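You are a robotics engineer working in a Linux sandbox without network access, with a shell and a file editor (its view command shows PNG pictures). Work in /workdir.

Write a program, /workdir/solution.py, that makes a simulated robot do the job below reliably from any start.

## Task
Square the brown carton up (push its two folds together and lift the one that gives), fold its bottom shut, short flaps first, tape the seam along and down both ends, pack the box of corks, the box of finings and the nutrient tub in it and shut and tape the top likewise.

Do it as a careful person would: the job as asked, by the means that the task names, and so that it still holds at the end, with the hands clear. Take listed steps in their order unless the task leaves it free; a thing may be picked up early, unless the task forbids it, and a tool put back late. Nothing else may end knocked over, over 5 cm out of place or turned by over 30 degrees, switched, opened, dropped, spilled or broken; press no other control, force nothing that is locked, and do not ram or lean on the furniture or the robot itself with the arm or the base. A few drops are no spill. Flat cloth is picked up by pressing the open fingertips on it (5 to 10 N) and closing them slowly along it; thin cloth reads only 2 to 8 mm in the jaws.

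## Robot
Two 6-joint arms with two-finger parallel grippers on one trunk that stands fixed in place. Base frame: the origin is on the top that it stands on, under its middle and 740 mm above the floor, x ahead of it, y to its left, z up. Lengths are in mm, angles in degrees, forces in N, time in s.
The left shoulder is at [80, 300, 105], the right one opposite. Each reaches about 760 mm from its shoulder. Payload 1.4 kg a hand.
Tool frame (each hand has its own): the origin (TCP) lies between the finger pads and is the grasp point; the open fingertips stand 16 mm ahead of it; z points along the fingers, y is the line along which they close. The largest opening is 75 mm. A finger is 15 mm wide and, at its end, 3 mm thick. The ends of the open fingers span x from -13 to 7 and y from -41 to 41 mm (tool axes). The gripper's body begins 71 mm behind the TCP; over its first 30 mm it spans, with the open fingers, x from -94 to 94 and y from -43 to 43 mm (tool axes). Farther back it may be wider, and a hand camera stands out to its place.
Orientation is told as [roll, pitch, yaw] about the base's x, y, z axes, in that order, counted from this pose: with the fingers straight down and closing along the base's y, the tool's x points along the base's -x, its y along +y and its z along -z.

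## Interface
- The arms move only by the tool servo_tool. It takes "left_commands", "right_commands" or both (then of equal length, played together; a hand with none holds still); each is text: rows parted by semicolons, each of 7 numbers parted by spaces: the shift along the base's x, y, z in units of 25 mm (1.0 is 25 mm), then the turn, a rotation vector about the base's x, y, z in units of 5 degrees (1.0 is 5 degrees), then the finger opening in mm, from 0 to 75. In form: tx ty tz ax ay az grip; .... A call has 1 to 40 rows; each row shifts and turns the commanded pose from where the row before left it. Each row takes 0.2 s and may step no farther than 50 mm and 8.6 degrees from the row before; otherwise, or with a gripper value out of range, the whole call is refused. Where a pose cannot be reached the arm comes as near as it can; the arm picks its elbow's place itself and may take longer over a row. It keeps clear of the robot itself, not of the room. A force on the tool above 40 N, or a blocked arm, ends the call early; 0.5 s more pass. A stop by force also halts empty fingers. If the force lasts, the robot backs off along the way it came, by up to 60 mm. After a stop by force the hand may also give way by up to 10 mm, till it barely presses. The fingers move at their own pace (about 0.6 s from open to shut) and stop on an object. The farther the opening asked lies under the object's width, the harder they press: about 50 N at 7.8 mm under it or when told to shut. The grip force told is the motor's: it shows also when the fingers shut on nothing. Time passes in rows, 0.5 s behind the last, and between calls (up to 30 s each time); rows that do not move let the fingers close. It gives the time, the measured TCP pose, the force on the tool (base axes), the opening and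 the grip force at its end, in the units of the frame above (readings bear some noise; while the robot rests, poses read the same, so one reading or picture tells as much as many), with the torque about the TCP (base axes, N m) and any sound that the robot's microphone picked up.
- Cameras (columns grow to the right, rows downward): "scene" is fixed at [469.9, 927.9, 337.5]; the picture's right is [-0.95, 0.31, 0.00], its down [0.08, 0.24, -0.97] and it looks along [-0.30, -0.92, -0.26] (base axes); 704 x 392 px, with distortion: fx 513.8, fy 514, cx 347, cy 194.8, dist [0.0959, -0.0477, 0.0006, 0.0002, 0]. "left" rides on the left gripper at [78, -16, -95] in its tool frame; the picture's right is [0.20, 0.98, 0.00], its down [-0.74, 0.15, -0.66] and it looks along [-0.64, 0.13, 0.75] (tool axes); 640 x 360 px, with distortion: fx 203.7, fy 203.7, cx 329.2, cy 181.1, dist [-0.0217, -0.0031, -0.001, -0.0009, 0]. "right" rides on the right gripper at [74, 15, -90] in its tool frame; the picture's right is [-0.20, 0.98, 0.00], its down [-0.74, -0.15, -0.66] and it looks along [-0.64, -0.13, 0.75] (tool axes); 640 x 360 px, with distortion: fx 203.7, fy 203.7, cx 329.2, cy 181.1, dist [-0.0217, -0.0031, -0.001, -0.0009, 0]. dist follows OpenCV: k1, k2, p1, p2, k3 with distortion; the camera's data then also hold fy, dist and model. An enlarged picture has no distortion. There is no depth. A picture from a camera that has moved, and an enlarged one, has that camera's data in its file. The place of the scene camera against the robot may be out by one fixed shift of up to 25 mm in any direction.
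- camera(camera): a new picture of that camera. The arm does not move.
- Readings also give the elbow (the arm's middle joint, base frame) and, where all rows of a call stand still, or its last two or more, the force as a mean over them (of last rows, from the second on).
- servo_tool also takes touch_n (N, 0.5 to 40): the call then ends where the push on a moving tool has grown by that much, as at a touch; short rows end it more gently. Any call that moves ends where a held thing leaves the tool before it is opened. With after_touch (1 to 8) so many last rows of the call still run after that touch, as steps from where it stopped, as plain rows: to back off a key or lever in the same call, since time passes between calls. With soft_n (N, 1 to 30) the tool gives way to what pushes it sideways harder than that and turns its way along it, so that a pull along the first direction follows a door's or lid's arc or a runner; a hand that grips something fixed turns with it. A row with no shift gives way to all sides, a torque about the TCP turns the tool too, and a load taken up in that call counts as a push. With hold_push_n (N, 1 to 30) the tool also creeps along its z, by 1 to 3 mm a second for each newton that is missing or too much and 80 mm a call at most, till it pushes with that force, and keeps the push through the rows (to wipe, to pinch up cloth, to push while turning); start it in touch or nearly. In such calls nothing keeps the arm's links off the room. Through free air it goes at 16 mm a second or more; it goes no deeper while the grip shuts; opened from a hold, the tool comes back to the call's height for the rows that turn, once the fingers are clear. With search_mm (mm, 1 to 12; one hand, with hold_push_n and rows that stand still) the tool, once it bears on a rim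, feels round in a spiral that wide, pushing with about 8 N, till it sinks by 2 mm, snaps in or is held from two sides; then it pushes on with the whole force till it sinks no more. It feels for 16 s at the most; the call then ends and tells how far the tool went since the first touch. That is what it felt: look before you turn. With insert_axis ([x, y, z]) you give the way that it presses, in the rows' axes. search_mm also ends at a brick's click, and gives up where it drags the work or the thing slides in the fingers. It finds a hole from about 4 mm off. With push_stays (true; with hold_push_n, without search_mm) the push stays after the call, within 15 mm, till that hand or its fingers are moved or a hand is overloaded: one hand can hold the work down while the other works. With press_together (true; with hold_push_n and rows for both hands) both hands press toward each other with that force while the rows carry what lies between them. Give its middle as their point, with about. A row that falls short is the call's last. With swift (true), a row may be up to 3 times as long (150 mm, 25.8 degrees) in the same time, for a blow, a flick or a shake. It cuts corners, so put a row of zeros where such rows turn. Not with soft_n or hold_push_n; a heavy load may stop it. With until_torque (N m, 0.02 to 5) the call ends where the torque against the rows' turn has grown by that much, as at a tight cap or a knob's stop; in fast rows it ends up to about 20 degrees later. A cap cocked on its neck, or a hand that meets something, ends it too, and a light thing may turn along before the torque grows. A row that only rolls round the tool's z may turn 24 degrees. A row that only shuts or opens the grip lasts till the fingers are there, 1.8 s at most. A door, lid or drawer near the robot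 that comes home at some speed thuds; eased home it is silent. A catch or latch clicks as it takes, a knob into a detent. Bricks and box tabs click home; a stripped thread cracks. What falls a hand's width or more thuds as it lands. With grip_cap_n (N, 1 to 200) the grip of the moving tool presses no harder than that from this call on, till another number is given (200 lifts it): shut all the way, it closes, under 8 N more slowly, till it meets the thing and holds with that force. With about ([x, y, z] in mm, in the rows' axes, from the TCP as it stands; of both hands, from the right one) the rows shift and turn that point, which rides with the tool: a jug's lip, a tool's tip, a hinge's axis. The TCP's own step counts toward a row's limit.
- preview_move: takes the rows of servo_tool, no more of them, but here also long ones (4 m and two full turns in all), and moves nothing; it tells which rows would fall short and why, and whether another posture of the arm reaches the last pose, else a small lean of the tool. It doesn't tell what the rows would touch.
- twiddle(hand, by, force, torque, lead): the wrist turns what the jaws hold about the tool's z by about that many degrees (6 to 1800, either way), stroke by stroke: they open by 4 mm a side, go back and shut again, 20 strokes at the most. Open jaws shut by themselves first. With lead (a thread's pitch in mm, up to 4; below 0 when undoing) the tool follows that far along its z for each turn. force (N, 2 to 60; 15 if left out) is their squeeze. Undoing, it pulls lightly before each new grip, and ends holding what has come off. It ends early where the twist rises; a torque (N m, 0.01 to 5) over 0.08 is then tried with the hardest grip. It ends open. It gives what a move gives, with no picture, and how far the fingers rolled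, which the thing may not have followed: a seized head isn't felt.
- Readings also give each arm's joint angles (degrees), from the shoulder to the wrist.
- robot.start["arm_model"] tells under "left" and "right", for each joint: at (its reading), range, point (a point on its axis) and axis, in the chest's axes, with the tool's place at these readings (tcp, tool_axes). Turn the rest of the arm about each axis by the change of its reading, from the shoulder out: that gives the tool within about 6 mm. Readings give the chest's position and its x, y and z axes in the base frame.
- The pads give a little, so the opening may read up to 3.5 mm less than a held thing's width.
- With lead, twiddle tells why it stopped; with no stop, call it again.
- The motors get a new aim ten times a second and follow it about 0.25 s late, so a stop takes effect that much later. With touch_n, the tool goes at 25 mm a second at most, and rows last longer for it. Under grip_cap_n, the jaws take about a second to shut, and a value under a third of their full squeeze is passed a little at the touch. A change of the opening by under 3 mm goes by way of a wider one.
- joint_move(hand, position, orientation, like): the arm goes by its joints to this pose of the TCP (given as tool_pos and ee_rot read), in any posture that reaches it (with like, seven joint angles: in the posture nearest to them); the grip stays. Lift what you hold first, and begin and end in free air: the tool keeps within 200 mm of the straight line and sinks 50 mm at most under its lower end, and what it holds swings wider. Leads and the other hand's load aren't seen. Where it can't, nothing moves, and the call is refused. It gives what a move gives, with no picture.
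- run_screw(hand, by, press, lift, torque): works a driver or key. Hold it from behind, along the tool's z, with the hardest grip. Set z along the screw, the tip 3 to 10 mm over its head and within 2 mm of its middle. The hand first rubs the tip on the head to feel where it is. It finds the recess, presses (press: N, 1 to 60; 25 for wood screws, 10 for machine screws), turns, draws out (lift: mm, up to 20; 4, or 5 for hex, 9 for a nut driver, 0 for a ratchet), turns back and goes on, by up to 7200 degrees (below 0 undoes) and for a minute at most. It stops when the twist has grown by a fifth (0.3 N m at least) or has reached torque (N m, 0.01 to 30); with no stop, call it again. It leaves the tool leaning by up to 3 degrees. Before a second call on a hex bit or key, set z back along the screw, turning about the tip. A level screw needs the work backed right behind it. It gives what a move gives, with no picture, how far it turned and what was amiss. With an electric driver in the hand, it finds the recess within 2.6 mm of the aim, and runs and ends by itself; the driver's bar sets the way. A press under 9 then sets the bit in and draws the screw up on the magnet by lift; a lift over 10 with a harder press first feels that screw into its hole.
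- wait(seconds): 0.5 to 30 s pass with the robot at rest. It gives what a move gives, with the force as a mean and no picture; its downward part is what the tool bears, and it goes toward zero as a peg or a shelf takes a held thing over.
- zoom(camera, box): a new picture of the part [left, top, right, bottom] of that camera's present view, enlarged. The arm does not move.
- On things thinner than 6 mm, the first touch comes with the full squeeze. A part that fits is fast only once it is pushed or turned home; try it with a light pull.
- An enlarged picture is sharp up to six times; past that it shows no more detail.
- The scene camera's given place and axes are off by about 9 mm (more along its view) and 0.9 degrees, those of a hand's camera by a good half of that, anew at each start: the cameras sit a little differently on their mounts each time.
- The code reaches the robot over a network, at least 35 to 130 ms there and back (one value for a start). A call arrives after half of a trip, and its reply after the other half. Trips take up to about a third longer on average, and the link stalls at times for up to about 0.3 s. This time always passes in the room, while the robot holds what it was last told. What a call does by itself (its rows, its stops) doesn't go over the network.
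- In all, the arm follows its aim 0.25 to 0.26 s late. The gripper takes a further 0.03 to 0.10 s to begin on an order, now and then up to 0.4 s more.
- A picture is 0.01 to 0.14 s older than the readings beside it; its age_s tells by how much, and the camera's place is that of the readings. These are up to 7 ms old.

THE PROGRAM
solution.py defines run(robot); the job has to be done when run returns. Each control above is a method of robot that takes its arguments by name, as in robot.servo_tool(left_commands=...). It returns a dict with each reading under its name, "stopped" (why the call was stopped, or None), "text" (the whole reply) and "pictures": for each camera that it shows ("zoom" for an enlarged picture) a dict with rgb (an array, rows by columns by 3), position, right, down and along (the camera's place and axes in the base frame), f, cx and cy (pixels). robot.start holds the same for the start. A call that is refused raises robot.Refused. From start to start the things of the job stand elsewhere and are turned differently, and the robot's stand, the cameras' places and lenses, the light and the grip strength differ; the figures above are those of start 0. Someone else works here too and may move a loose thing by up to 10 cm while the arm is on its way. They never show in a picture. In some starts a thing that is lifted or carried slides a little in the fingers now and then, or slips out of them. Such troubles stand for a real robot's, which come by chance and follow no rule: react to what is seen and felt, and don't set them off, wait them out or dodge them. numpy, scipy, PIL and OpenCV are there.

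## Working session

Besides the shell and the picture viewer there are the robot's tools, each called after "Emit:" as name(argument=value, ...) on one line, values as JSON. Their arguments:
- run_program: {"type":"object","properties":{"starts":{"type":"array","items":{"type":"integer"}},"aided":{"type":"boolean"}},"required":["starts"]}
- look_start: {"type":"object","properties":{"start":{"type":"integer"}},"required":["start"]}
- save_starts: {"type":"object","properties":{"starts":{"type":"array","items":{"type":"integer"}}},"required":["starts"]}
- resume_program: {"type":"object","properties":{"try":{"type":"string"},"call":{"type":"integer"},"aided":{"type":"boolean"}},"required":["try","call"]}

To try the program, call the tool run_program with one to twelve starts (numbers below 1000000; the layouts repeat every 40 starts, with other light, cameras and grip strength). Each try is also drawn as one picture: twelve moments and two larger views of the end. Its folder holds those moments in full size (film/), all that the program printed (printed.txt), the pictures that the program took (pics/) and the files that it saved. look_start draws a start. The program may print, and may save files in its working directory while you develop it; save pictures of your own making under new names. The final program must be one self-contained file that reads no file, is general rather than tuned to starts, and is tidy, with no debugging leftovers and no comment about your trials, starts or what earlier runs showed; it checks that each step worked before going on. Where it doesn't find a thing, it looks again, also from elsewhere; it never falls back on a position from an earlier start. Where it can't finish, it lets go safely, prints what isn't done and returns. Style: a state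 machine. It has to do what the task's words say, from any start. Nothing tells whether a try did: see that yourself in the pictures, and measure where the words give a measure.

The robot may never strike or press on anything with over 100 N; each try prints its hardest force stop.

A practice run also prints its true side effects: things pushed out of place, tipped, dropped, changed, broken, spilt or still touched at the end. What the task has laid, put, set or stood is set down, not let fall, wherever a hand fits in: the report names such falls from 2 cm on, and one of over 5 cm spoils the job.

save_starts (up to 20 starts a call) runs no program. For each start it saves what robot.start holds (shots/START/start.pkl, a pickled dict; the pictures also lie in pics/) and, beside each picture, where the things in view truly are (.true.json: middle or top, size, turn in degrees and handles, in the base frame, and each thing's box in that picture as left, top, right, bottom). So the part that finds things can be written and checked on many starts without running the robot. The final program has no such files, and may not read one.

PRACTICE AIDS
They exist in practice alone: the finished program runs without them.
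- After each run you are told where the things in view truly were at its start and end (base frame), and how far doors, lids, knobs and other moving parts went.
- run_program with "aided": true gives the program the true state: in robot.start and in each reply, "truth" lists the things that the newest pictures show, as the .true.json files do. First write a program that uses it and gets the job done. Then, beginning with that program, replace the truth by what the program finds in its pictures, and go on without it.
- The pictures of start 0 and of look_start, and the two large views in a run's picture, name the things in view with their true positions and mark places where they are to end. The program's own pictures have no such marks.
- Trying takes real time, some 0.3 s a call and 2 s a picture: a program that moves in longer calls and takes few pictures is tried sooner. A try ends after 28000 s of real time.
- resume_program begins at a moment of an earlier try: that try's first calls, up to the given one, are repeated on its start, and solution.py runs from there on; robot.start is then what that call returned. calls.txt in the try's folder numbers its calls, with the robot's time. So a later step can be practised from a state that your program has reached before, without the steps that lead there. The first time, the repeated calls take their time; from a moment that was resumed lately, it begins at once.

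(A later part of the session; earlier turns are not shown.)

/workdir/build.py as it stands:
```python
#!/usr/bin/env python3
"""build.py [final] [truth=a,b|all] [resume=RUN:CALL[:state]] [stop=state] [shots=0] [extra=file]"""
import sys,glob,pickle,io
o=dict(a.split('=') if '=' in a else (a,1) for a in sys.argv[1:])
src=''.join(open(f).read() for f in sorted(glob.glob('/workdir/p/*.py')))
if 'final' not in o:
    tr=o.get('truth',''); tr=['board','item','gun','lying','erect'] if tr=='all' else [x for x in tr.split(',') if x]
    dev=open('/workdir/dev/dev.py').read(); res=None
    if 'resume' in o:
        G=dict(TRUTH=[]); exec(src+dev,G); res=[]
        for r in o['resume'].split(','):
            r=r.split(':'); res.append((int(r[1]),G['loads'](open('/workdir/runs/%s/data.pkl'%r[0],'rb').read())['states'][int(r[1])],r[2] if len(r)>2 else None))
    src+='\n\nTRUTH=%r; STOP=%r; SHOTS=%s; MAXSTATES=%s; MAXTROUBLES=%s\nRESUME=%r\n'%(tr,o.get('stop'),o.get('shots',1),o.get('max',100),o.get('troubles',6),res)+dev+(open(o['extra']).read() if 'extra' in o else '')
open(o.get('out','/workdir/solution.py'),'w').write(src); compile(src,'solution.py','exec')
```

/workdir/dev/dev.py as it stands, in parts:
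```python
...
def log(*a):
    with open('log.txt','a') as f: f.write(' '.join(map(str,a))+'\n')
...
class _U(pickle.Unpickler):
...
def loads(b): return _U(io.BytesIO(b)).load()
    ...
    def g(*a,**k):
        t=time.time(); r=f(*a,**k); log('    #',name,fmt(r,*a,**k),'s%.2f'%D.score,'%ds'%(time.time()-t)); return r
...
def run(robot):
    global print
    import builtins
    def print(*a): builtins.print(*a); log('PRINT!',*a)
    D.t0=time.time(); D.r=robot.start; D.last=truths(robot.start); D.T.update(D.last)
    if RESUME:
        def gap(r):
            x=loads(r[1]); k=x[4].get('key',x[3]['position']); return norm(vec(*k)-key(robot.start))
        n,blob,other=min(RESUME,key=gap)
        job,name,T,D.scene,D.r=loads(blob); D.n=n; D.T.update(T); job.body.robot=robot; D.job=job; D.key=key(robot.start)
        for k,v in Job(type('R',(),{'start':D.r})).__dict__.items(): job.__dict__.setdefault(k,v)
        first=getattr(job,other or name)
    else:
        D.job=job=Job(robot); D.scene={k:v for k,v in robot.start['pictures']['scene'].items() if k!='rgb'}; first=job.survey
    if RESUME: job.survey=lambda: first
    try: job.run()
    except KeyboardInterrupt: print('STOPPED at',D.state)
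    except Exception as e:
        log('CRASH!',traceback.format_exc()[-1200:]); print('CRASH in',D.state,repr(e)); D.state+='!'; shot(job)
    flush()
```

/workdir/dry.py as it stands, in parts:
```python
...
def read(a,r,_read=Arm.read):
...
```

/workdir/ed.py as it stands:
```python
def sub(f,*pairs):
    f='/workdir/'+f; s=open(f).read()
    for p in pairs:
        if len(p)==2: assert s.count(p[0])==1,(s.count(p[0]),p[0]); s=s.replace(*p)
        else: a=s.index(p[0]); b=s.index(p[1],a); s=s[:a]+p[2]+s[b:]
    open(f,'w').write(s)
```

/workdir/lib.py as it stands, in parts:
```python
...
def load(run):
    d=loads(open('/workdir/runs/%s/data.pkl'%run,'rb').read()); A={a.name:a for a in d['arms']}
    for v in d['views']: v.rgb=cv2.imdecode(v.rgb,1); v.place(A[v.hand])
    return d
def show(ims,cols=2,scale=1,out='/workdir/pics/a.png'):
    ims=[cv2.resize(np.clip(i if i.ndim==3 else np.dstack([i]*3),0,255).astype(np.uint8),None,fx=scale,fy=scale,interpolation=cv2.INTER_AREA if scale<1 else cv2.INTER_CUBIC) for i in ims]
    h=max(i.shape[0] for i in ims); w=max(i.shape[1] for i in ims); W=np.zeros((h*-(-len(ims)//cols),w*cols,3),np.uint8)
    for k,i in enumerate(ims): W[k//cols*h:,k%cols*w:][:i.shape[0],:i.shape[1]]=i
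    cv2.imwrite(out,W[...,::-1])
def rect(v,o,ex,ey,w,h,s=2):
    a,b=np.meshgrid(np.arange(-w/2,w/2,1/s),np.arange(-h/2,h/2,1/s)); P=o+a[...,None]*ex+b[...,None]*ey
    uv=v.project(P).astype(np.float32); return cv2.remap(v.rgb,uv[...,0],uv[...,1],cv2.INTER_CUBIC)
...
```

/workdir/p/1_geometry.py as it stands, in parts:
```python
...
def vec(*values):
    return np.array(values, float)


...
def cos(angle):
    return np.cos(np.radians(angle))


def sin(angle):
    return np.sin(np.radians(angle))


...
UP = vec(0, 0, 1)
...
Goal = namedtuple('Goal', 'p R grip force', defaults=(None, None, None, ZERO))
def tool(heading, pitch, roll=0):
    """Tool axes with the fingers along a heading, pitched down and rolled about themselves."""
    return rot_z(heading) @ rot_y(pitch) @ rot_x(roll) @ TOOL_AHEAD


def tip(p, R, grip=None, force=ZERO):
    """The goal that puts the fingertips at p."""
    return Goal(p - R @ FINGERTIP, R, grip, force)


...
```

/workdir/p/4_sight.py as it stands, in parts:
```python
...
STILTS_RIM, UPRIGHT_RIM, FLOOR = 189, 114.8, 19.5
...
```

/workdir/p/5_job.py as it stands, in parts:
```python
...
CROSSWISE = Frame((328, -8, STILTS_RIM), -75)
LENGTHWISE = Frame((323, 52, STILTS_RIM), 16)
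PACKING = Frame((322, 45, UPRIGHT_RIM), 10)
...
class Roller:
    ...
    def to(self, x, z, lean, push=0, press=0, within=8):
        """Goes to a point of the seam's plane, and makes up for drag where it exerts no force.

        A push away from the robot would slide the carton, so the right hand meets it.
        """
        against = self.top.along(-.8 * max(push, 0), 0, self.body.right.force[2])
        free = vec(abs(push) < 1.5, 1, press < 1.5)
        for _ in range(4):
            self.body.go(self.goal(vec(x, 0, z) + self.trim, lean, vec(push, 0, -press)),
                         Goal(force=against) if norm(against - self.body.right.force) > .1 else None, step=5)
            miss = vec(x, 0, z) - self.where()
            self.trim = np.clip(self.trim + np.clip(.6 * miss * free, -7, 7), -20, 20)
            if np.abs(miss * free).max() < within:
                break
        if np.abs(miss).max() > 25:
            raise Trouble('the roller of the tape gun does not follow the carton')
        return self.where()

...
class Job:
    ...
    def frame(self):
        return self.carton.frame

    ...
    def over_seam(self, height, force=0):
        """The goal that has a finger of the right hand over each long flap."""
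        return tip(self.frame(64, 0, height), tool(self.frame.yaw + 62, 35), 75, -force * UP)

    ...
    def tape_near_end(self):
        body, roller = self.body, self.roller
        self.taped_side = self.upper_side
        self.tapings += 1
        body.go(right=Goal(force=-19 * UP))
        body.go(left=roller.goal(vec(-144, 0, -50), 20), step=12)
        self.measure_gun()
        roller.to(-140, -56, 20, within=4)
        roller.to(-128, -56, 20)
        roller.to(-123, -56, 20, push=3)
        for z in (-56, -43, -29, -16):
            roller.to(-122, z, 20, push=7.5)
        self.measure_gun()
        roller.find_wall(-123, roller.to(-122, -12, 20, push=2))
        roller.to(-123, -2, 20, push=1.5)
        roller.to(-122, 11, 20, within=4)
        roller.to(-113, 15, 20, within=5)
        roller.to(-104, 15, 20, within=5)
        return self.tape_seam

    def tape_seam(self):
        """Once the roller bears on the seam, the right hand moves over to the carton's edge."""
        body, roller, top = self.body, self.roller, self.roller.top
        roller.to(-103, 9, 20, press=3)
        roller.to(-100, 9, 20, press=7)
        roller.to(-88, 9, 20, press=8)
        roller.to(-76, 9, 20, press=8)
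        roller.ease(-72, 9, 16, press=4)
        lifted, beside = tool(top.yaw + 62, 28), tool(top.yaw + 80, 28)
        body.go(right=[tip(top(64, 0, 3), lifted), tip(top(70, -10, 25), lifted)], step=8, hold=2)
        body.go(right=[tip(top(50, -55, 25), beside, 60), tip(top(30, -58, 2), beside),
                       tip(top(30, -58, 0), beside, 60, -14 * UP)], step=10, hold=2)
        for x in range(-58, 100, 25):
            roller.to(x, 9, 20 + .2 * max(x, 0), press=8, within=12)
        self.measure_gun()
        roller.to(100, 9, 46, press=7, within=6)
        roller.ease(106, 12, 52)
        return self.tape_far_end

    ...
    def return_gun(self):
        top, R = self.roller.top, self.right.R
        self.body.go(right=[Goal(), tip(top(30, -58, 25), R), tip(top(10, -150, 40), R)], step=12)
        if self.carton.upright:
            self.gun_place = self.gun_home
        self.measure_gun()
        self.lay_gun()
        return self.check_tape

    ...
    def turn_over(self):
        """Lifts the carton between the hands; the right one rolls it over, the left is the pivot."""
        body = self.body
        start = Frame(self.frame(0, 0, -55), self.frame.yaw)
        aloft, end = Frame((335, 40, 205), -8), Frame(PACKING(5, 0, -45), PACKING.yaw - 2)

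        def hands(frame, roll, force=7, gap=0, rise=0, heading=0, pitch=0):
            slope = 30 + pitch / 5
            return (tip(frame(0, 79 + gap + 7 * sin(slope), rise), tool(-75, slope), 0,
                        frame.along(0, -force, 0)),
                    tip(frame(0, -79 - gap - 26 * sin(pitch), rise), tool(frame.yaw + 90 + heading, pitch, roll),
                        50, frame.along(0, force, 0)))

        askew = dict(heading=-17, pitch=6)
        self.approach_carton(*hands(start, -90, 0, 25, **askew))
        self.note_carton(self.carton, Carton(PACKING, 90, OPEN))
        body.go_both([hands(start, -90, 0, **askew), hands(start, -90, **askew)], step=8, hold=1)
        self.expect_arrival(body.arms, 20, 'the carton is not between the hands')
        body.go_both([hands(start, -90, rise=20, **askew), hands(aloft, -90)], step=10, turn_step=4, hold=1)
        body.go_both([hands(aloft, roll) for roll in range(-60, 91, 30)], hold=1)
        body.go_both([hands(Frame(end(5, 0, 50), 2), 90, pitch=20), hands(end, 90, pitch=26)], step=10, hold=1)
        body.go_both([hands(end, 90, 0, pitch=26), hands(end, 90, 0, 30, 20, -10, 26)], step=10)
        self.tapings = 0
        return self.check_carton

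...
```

```bash
cd /workdir; cat > t.py <<'E'
from ed import sub
sub('p/5_job.py',("(323, 52, STILTS_RIM), 16)","(323, 52, STILTS_RIM), 13)"),
("tool(self.frame.yaw + 62, 35), 75","tool(self.frame.yaw + 65, 48), 75"),
("-.8 * max(push, 0)","-.4 * max(push, 0)"),("push=7.5)","push=6)"),("Goal(force=-19 * UP)","Goal(force=-23 * UP)"),
("if np.abs(miss).max() > 25:","if (np.abs(miss) > (40, 25, 30)).any():"),
("tool(top.yaw + 62, 28), tool(top.yaw + 80, 28)","tool(top.yaw + 65, 38), tool(min(top.yaw + 80, 95), 28)"),
("tip(top(10, -150, 40), R)]","tip(top(10, -150, 40), tool(75, 35))]"),
("dict(heading=-17, pitch=6)","dict(heading=min(-17, -5 - start.yaw), pitch=6)"))
E
python3 t.py; grep -m1 -n '== .* hold_shut' runs/062_start2000/log.txt runs/062_start2026/log.txt; ./build.py resume=062_start2000:272,062_start2026:290 stop=check_tape shots=0
```

```text
runs/062_start2000/log.txt:172:== 272 hold_shut t=575 real 669 327MB
runs/062_start2026/log.txt:185:== 290 hold_shut t=616 real 719 338MB
```

Emit:
resume_program(try="062_start2000", call=272, aided=true)

```text
start 2000: the program ran to its end; ended at 576 s after 0 calls; force stops 0; side effects: parcel back bottom is still touched; parcel front bottom is still touched; picture: runs/063_start2000/film.png
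truly, at the start (base frame, mm): brown carton middle [325.0, 113.0, 14.0], turned 107.0 degrees; box of corks middle [290.0, -106.0, 37.0], turned -18.0 degrees; brown carton inside top [367.0, 126.0, 91.0], turned 107.0 degrees; box of finings middle [509.0, -98.0, 18.0], turned 102.0 degrees; nutrient tub middle [186.0, -96.0, 44.0], turned 87.0 degrees; brown carton back bottom flap middle [367.0, 282.0, 23.0], turned to 0.0 degrees (shut 90.0, open 0.0); brown carton right bottom flap middle [353.0, 315.0, 16.0], turned to -0.0 degrees (shut 90.0, open 0.0); brown carton back wall middle [282.0, 257.0, 23.0], turned to 178.0 degrees (shut 90.0, open 0.0); brown carton right wall middle [272.0, 291.0, 16.0], turned to 2.0 degrees (shut 90.0, open 0.0); packing board middle [306.0, 205.0, 6.0], turned 88.0 degrees; brown carton front bottom flap middle [410.0, 139.0, 14.0], turned to 0.0 degrees (shut 90.0, open 0.0); brown carton left bottom flap middle [416.0, 104.0, 20.0], turned to 0.0 degrees (shut 90.0, open 0.0); brown carton back top flap middle [197.0, 232.0, 23.0], turned to 0.0 degrees (shut 90.0, open 0.0); brown carton right top flap middle [190.0, 266.0, 16.0], turned to -0.0 degrees (shut 90.0, open 0.0); brown carton left wall middle [335.0, 80.0, 20.0], turned to 2.0 degrees (shut 90.0, open 0.0); red tape gun middle [314.0, 518.0, 41.0], turned -177.0 degrees
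truly, at the end (base frame, mm): brown carton middle [301.0, 123.0, 138.0], turned -164.0 degrees; box of finings middle [356.0, -322.0, 18.0], turned 1.0 degrees; brown carton front bottom flap middle [311.0, 86.0, 189.0], turned to 90.3 degrees (shut 90.0, open 0.0); brown carton back bottom flap middle [326.0, 10.0, 189.0], turned to 90.3 degrees (shut 90.0, open 0.0); brown carton left bottom flap middle [389.0, 70.0, 185.0], turned to 90.0 degrees (shut 90.0, open 0.0); brown carton back wall middle [337.0, -27.0, 138.0], turned to 92.6 degrees (shut 90.0, open 0.0); brown carton left wall middle [426.0, 78.0, 138.0], turned to 87.4 degrees (shut 90.0, open 0.0); brown carton front top flap middle [301.0, 122.0, 50.0], turned to 0.2 degrees (shut 90.0, open 0.0); brown carton back top flap middle [337.0, -26.0, 50.0], turned to 1.0 degrees (shut 90.0, open 0.0); brown carton left top flap middle [426.0, 78.0, 54.0], turned to 0.3 degrees (shut 90.0, open 0.0); brown carton right top flap middle [211.0, 17.0, 54.0], turned to -0.0 degrees (shut 90.0, open 0.0); packing board middle [306.0, 205.0, 6.0], turned 88.0 degrees; red tape gun middle [314.0, 518.0, 41.0], turned -177.0 degrees
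truly, parts that move: brown carton back bottom flap turns from 90 (shut) to 0 (open) degrees: 0 at the start, -1.3 to 90.3 on the way, 90.3 at the end; brown carton right bottom flap turns from 90 (shut) to 0 (open) degrees: -0 at the start, -0 to 147.7 on the way, 90 at the end; brown carton back wall turns from 90 (shut) to 0 (open) degrees: 178 at the start, 45 to 178 on the way, 92.6 at the end; brown carton right wall turns from 90 (shut) to 0 (open) degrees: 2 at the start, 2 to 135 on the way, 87.4 at the end; brown carton front bottom flap turns from 90 (shut) to 0 (open) degrees: 0 at the start, -0.2 to 90.3 on the way, 90.3 at the end; brown carton left bottom flap turns from 90 (shut) to 0 (open) degrees: 0 at the start, 0 to 148.5 on the way, 90 at the end; brown carton back top flap turns from 90 (shut) to 0 (open) degrees: 0 at the start, 0 to 1.1 on the way, 1 at the end; brown carton right top flap turns from 90 (shut) to 0 (open) degrees: -0 at the start, -0 to -0 on the way, -0 at the end
CRASH in <lambda> AttributeError("Can't get local object 'run.<locals>.<lambda>'")
```

```bash
cd /workdir; sed -i 's/if RESUME: job.survey=lambda: first/if RESUME: Job.survey=lambda s: first/' dev/dev.py; ./build.py resume=062_start2000:272,062_start2026:290 stop=pack shots=0
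cat > tl.sh <<'E'
#!/bin/bash
# tl.sh RUNDIR REGEX [N] : compact log lines
grep -E "$2" runs/$1/log.txt | sed -E 's/ [a-z]{2}=(90|8[5-9]|[-0-9]{1}\b)//g; s/:[0-9]{3,4}//; s/ w[0-9.]+//g; s/ r\([-0-9 ]+\)//g; s/ real.*//; s/tape_//; s/ +/ /g' | cut -c1-170 | head -${3:-60}
E
chmod +x tl.sh
```

```text
(no output)
```

Emit:
resume_program(try="062_start2000", call=272, aided=true)

```text
start 2000: the program ran to its end; ended at 1269 s after 357 calls; force stops 0; side effects: none; picture: runs/064_start2000/film.png
truly, at the start (base frame, mm): brown carton middle [325.0, 113.0, 14.0], turned 107.0 degrees; box of corks middle [290.0, -106.0, 37.0], turned -18.0 degrees; brown carton inside top [367.0, 126.0, 91.0], turned 107.0 degrees; box of finings middle [509.0, -98.0, 18.0], turned 102.0 degrees; nutrient tub middle [186.0, -96.0, 44.0], turned 87.0 degrees; brown carton back bottom flap middle [367.0, 282.0, 23.0], turned to 0.0 degrees (shut 90.0, open 0.0); brown carton right bottom flap middle [353.0, 315.0, 16.0], turned to -0.0 degrees (shut 90.0, open 0.0); brown carton back wall middle [282.0, 257.0, 23.0], turned to 178.0 degrees (shut 90.0, open 0.0); brown carton right wall middle [272.0, 291.0, 16.0], turned to 2.0 degrees (shut 90.0, open 0.0); packing board middle [306.0, 205.0, 6.0], turned 88.0 degrees; brown carton front bottom flap middle [410.0, 139.0, 14.0], turned to 0.0 degrees (shut 90.0, open 0.0); brown carton left bottom flap middle [416.0, 104.0, 20.0], turned to 0.0 degrees (shut 90.0, open 0.0); brown carton back top flap middle [197.0, 232.0, 23.0], turned to 0.0 degrees (shut 90.0, open 0.0); brown carton right top flap middle [190.0, 266.0, 16.0], turned to -0.0 degrees (shut 90.0, open 0.0); brown carton left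 wall middle [335.0, 80.0, 20.0], turned to 2.0 degrees (shut 90.0, open 0.0); red tape gun middle [314.0, 518.0, 41.0], turned -177.0 degrees
truly, at the end (base frame, mm): brown carton middle [307.0, 119.0, 64.0], turned 9.0 degrees; box of corks middle [249.0, -324.0, 25.0], turned 1.0 degrees; box of finings middle [356.0, -322.0, 18.0], turned 1.0 degrees; nutrient tub middle [439.0, -324.0, 32.0], turned -3.0 degrees; brown carton front top flap middle [307.0, 118.0, 153.0], turned to 1.4 degrees (shut 90.0, open 0.0); brown carton back top flap middle [337.0, -32.0, 153.0], turned to 0.1 degrees (shut 90.0, open 0.0); brown carton right top flap middle [432.0, 61.0, 149.0], turned to -0.0 degrees (shut 90.0, open 0.0); brown carton back wall middle [337.0, -32.0, 64.0], turned to 92.4 degrees (shut 90.0, open 0.0); brown carton left top flap middle [211.0, 26.0, 149.0], turned to 0.2 degrees (shut 90.0, open 0.0); brown carton right wall middle [432.0, 61.0, 64.0], turned to 87.6 degrees (shut 90.0, open 0.0); packing board middle [305.0, 205.0, 6.0], turned 88.0 degrees; brown carton front bottom flap middle [313.0, 81.0, 14.0], turned to 90.2 degrees (shut 90.0, open 0.0); brown carton right bottom flap middle [395.0, 54.0, 18.0], turned to 89.9 degrees (shut 90.0, open 0.0); brown carton left wall middle [211.0, 26.0, 64.0], turned to 87.6 degrees (shut 90.0, open 0.0); brown carton back bottom flap middle [331.0, 6.0, 14.0], turned to 90.2 degrees (shut 90.0, open 0.0); brown carton left bottom flap middle [249.0, 33.0, 18.0], turned to 89.9 degrees (shut 90.0, open 0.0)
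truly, parts that move: brown carton back bottom flap turns from 90 (shut) to 0 (open) degrees: 0 at the start, 0 to 90.3 on the way, 90.2 at the end; brown carton right bottom flap turns from 90 (shut) to 0 (open) degrees: -0 at the start, -0 to 90.4 on the way, 89.9 at the end; brown carton back wall turns from 90 (shut) to 0 (open) degrees: 178 at the start, 92.4 to 178 on the way, 92.4 at the end; brown carton right wall turns from 90 (shut) to 0 (open) degrees: 2 at the start, 2 to 87.6 on the way, 87.6 at the end; brown carton front bottom flap turns from 90 (shut) to 0 (open) degrees: 0 at the start, 0 to 90.4 on the way, 90.2 at the end; brown carton left bottom flap turns from 90 (shut) to 0 (open) degrees: 0 at the start, 0 to 90.2 on the way, 89.9 at the end; brown carton back top flap turns from 90 (shut) to 0 (open) degrees: 0 at the start, -0.5 to 1 on the way, 0.1 at the end; brown carton right top flap turns from 90 (shut) to 0 (open) degrees: -0 at the start, -0 to -0 on the way, -0 at the end
The bottom lacks tape at 1 spots.
The bottom lacks tape at 1 spots.
STOPPED at pack
```

```bash
cd /workdir; ./tl.sh 064_start2000 'hold_shut|tape_|PRINT|bare' 70
```

```text
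== 272 hold_shut t=0
 273 hold_shut R(387 61 193) e(4 -4 -6) F(0 0 -13) f(4 0 14) | C(316 57 138) y16 
 274 hold_shut L(308 151 266) e(2 0 1) | C(316 57 138) y16 
== 294 near_end t=624
 295 near_end R(382 60 187) e(-2 -5 -12) F(0 0 -23) f(1 -1 21) | C(312 57 138) y16 
 296 near_end L(177 20 136) e(-3 2 -6) | C(312 57 138) y16 
 299 near_end L(183 20 134) e(0 1 -2) | C(312 57 138) y16 
 300 near_end L(184 22 135) e(-11 0 -3) | C(312 57 138) y16 
 301 near_end L(184 22 135) e(-17 -1 -3) | C(312 57 138) y16 
 302 near_end L(184 22 135) e(-25 -1 -3) | C(312 57 138) y16 
 303 near_end L(183 23 136) e(-32 -1 -3) | C(312 57 138) y16 
 304 near_end L(186 23 136) e(-35 0 -3) F(3 1 0) f(-9 0 -6) R(381 60 187) e(-2 -5 -12) F(-1 0 -23) f(5 1 24) | C(312 57 138) y16 
 305 near_end L(188 23 137) e(-34 1 -2) F(6 2 0) f(-12 0 -5) R(381 60 187) e(-3 -5 -13) F(-2 -1 -23) f(4 -1 20) | C(312 57 138) y16 
 306 near_end L(194 19 151) e(-28 -1 0) F(6 2 0) f(-9 1 -7) | C(312 57 138) y16 
 307 near_end L(196 22 161) e(-26 0 -3) F(6 2 0) f(-9 -1 -7) | C(312 57 138) y16 rip 
 308 near_end L(197 25 172) e(-25 2 -7) F(6 2 0) f(-9 -1 -8) | C(312 57 138) y16 
 311 near_end L(196 25 178) e(-26 3 -7) F(2 1 0) f(-5 0 -8) R(382 60 187) e(-1 -5 -12) F(-1 0 -23) f(4 1 23) | C(313 57 138) y16 rip 
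 312 near_end L(198 19 193) e(-21 0 -4) F(1 0 0) f(-3 1 -6) R(381 60 187) e(-2 -4 -12) F(-1 0 -23) f(4 0 23) | C(313 57 138) y16 
 313 near_end L(214 21 208) e(-5 -1 0) R(383 60 186) e(-1 -5 -13) F(0 0 -23) f(0 -2 20) | C(312 57 138) y16 
 314 near_end L(208 23 207) e(-3 -1 2) | C(312 57 138) y16 
 315 near_end L(202 22 205) e(-3 -2 3) | C(312 57 138) y16 
 316 near_end L(208 25 207) e(-3 -2 1) | C(312 57 138) y16 
 317 near_end L(216 28 209) e(-3 -3 4) | C(312 57 138) y16 
== 317 seam t=650
 318 seam L(218 27 205) e(0 -4 7) F(0 0 -3) f(0 -2 3) | C(312 57 138) y16 rip 
 319 seam L(219 30 204) e(-1 -4 6) F(0 0 -7) f(-1 -2 5) | C(312 57 138) y16 
 320 seam L(228 32 204) e(-3 -5 6) F(0 0 -8) f(-2 -1 4) | C(312 57 138) y16 
 321 seam L(239 36 204) e(-5 -5 5) F(0 0 -8) f(-2 -2 5) | C(312 57 138) y16 rip 
 322 seam L(243 38 205) e(-1 -3 4) F(0 0 -4) f(0 2 -1) | C(312 57 138) y16 
 323 seam R(383 68 222) e(-1 1 3) | C(311 59 138) y17 rip 
 324 seam R(356 9 192) e(-4 0 -1) F(0 0 -14) f(1 0 15) | C(312 59 138) y17 
 325 seam L(254 42 204) e(-4 -3 3) F(0 0 -8) f(-2 0 2) | C(312 59 138) y17 
 326 seam L(277 49 204) e(-8 -4 3) F(0 0 -8) f(-2 -1 2) | C(312 59 138) y17 rip NEAR!3
 327 seam L(304 57 203) e(-8 -3 2) F(0 0 -8) f(-3 -1 3) | C(312 59 138) y17 rip NEAR!-1
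 328 seam L(330 63 203) e(-8 -3 2) F(0 0 -8) f(-4 0 3) | C(312 59 138) y17 rip NEAR!-1
 329 seam L(353 71 203) e(-9 -3 2) F(0 0 -8) f(-4 0 2) | C(312 59 138) y17 rip 
 330 seam L(376 79 203) e(-11 -2 2) F(0 0 -8) f(-3 -1 4) | C(312 59 138) y17 rip, rip 
 331 seam L(405 86 202) e(-7 -1 1) F(0 0 -8) f(-4 0 2) | C(312 59 138) y17 rip 
 334 seam L(410 88 203) e(-9 -2 2) F(0 0 -7) f(-5 0 2) | C(312 59 138) y17 rip 
 335 seam L(412 89 204) e(-4 1 0) | C(312 59 138) y17 
== 335 far_end t=684
 336 far_end R(354 8 188) e(-6 -1 -5) F(0 0 -20) f(0 1 19) | C(312 59 138) y17 
 337 far_end L(432 94 197) e(0 1 -6) | C(312 59 138) y17 
 338 far_end L(438 96 191) e(-1 1 -5) | C(312 59 138) y17 
 339 far_end L(438 96 179) e(-1 1 -5) | C(312 59 138) y17 
 340 far_end L(432 94 180) e(-1 1 -5) F(-3 -1 0) f(9 0 -3) | C(312 59 138) y17 
 341 far_end L(429 93 181) e(-3 0 -3) F(-7 -2 0) f(11 2 -3) | C(312 59 138) y17 rip 
 342 far_end L(428 93 166) e(-4 0 -2) F(-7 -2 0) f(12 2 -2) | C(311 59 138) y17 rip 
 343 far_end L(427 93 154) e(-5 0 0) F(-7 -2 0) f(8 2 -2) | C(311 59 138) y17 rip 
 344 far_end L(427 92 138) e(-5 0 -1) F(-7 -2 0) f(6 3 -2) | C(311 59 138) y17 
 345 far_end L(427 92 129) e(-6 -1 0) F(-7 -2 0) f(6 2 -3) | C(310 59 138) y17 
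 346 far_end L(425 91 126) e(-7 -2 -4) F(-7 -2 0) f(10 2 -4) | C(310 58 138) y17 
 347 far_end L(424 91 128) e(-8 -3 -4) F(-7 -2 0) f(12 2 -2) | C(309 58 138) y17 snap 
 348 far_end L(434 94 126) e(-1 -1 -4) | C(310 58 138) y17 
 349 far_end L(461 124 229) e(3 2 -1) | C(310 58 138) y17 
 # bare_spots 1 s0.38 0s
 # bare_spots 1 s0.38 0s
PRINT! The bottom lacks tape at 1 spots.
== 406 near_end t=836
 407 near_end R(367 72 188) e(-7 -6 -12) F(0 0 -23) f(2 0 23) | C(309 58 138) y17 
 408 near_end L(173 17 134) e(-2 3 -8) | C(309 58 138) y17 
 411 near_end L(179 16 131) e(0 0 -5) | C(309 58 138) y17 
 412 near_end L(179 15 133) e(-1 0 -5) | C(309 58 138) y17 
 413 near_end L(181 19 136) e(-10 1 -4) | C(309 58 138) y17 
 414 near_end L(182 19 137) e(-15 1 -4) | C(309 58 138) y17 
 415 near_end L(182 18 137) e(-21 -1 -3) | C(309 58 138) y17 
 416 near_end L(182 18 137) e(-25 -1 -3) | C(309 58 138) y17 
 417 near_end L(185 19 137) e(-32 -2 -2) F(3 1 0) f(-9 -2 -7) R(367 72 186) e(-7 -6 -13) F(-1 0 -23) f(3 1 22) | C(309 58 138) y17 
 418 near_end L(186 19 137) e(-32 -1 -2) F(6 2 0) f(-11 -2 -6) R(366 72 187) e(-8 -5 -12) F(-2 -1 -23) f(3 0 23) | C(309 58 138) y17 
 419 near_end L(192 17 151) e(-26 -2 -1) F(6 2 0) f(-9 1 -8) | C(309 58 138) y17 
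```

```bash
cd /workdir; cat > t.py <<'E'
exec(open('lib.py').read())
d=load('064_start2000'); job=loads(d['states'][min(d['states'])])[0]; g=job.gun
V=[v for v in d['views'] if v.state=='take_gun'][:1]; ims=[]
for v,z in ((V[0],24),(V[0],-24)):
    im=rect(v,g(70,-10,z),g.R[:,0],-g.R[:,1],220,170,2.5).copy()
    P=lambda u,w:(int((u-70+110)*2.5),int((-(w+10)+85)*2.5))
    cv2.circle(im,P(37,8),int(54.5*2.5),(0,255,255),1); cv2.circle(im,P(142.5,-48.5),30,(0,255,255),1)
    # carton corner in gun frame at lean 20
    for dx,dz in ((24,57),(12,50)):
        ex=vec(-sin(20),-cos(20)); ez=vec(-cos(20),sin(20)); c=vec(142.5,-48.5)+dx*ex+dz*ez
        cv2.line(im,P(*c),P(*(c+60*ex)),(0,255,0),1); cv2.line(im,P(*c),P(*(c-90*ez)),(0,255,0),1)
    ims.append(im)
show(ims)
E
python3 t.py
```

```text
(no output)
```

View /workdir/pics/a.png

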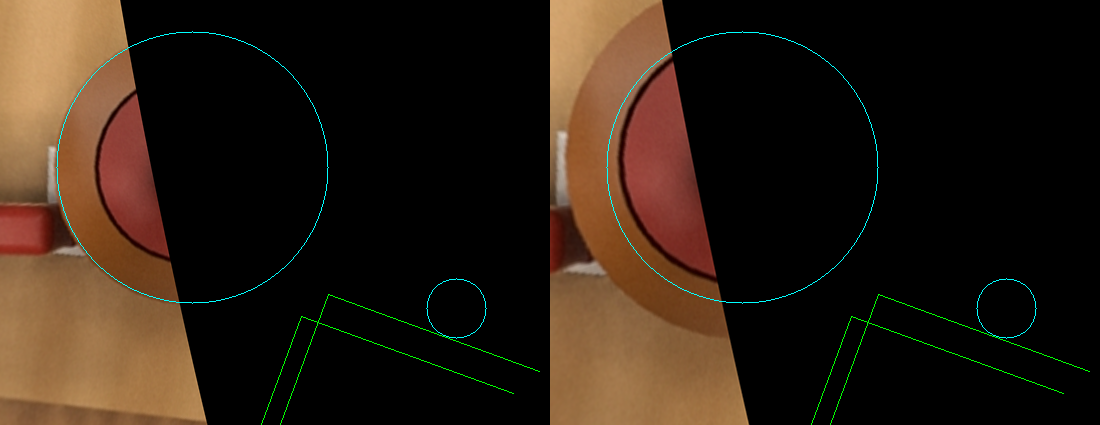

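```bash
cd /workdir; sed -i "s/d=load('064_start2000'); job=.*/d=load('061_start1054'); V=[v for v in d['views'] if v.state=='check_gun']; g=find_gun(V)/; s/^V=\[v.*/ims=[]/; s/((V\[0\],24),(V\[0\],-24))/((V[2],24),(V[2],-26))/; s/220,170,2.5/240,170,2/; s/\*2.5/*2/g; s/u-70+110/u-70+120/; s/,30,(0,255/,24,(0,255/" t.py; python3 t.py
```

```text
(no output)
```

View /workdir/pics/a.png

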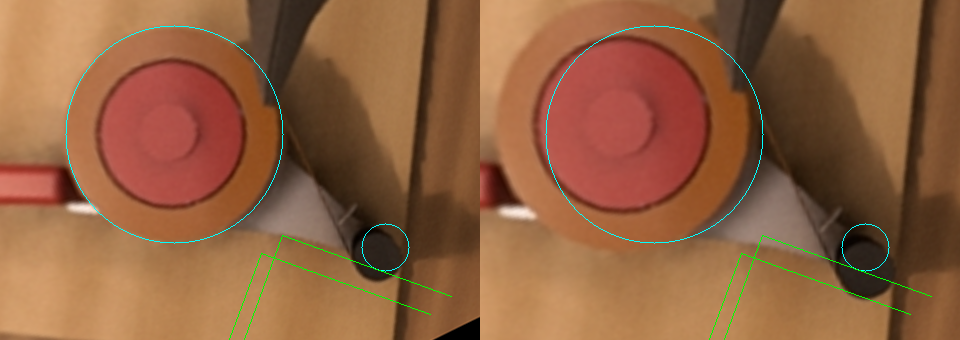

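```bash
cd /workdir && wc -l p/*.py
```

```text
  134 p/1_geometry.py
  407 p/2_arms.py
  205 p/3_cameras.py
  381 p/4_sight.py
  892 p/5_job.py
 2019 total
```

```bash
cd /workdir && grep -n "^class \|^def \|    def " p/5_job.py
```

```text
57:class Roller:
60:    def __init__(self, body, top):
64:    def goal(self, place, lean, force=ZERO):
72:    def where(self):
75:    def to(self, x, z, lean, push=0, press=0, within=8):
93:    def ease(self, x, z, lean, press=0):
98:    def find_wall(self, expected, touch):
103:class Job:
106:    def __init__(self, robot):
116:    def run(self):
124:    def enter(self, state):
132:    def tick_off(self, step):
135:    def finish(self):
144:    def frame(self):
148:    def upper_side(self):
151:    def note_item(self, name, box):
154:    def note_gun(self, gun):
158:    def note_carton(self, carton, destination=None):
163:    def inspect(self, target, arms, eyes=EYES):
173:    def roam(self, arm):
185:    def seek(self, find, arm, views):
191:    def locate_carton(self, arms, eyes=EYES):
200:    def locate_gun(self):
204:    def is_inside(self, point):
207:    def locate_item(self, name):
209:        def look_inside():
228:    def confirm(self, in_place, name):
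235:    def approach_carton(self, left, right):
240:    def expect_arrival(self, arms, within, what):
244:    def survey(self):
262:    def free_hand(self, arm):
285:    def recover(self):
293:    def seek_gun(self):
299:    def seek_all(self):
308:    def best_grasp(self, name, box, packing=False):
333:    def reach_for(self, arm, name, goal, heights):
354:    def pick(self, name, packing=False):
374:    def parking_goal(self, name, held):
407:    def set_aside(self):
417:    def make_room(self):
428:    def measure_gun(self):
433:    def fetch_gun(self):
445:    def lay_gun(self):
459:    def shift_gun(self):
467:    def check_carton(self):
494:    def drag(self):
502:        def place(share, side):
505:        def hands(share, height=0, press=0, pull=0, extra=(ZERO, ZERO)):
522:    def square_up(self):
527:        def pusher(angle, force=0, gap=0, rise=0):
532:        def hands(angle, force):
549:    def pinch_flap(self, goal):
556:    def stand_up(self):
581:    def slide_carton(self):
596:    def fold_bottom_shorts(self):
600:        def hands(x, z, pitch):
614:    def on_far_flap(self, angle, force, gap=0, radius=55):
621:    def fold_top_shorts(self):
625:        def on_near_flap(angle, force, gap=0):
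640:    def bend_far_flap(self):
653:    def on_long_flap(self, arm, x, angle, force=None, gap=0, radius=64):
666:    def fold_longs(self):
669:    def fold_bottom_longs(self):
672:        def hands(angle, force=None, gap=0):
686:    def fold_top_longs(self):
704:    def over_seam(self, height, force=0):
708:    def hold_shut(self):
719:    def hold_again(self):
725:    def check_shut(self):
735:    def take_gun(self):
743:    def tape_near_end(self):
763:    def tape_seam(self):
782:    def tape_far_end(self):
801:    def return_gun(self):
810:    def check_tape(self):
828:    def check_gun(self):
837:    def turn_over(self):
843:        def hands(frame, roll, force=7, gap=0, rise=0, heading=0, pitch=0):
862:    def pack(self):
891:def run(robot):
```

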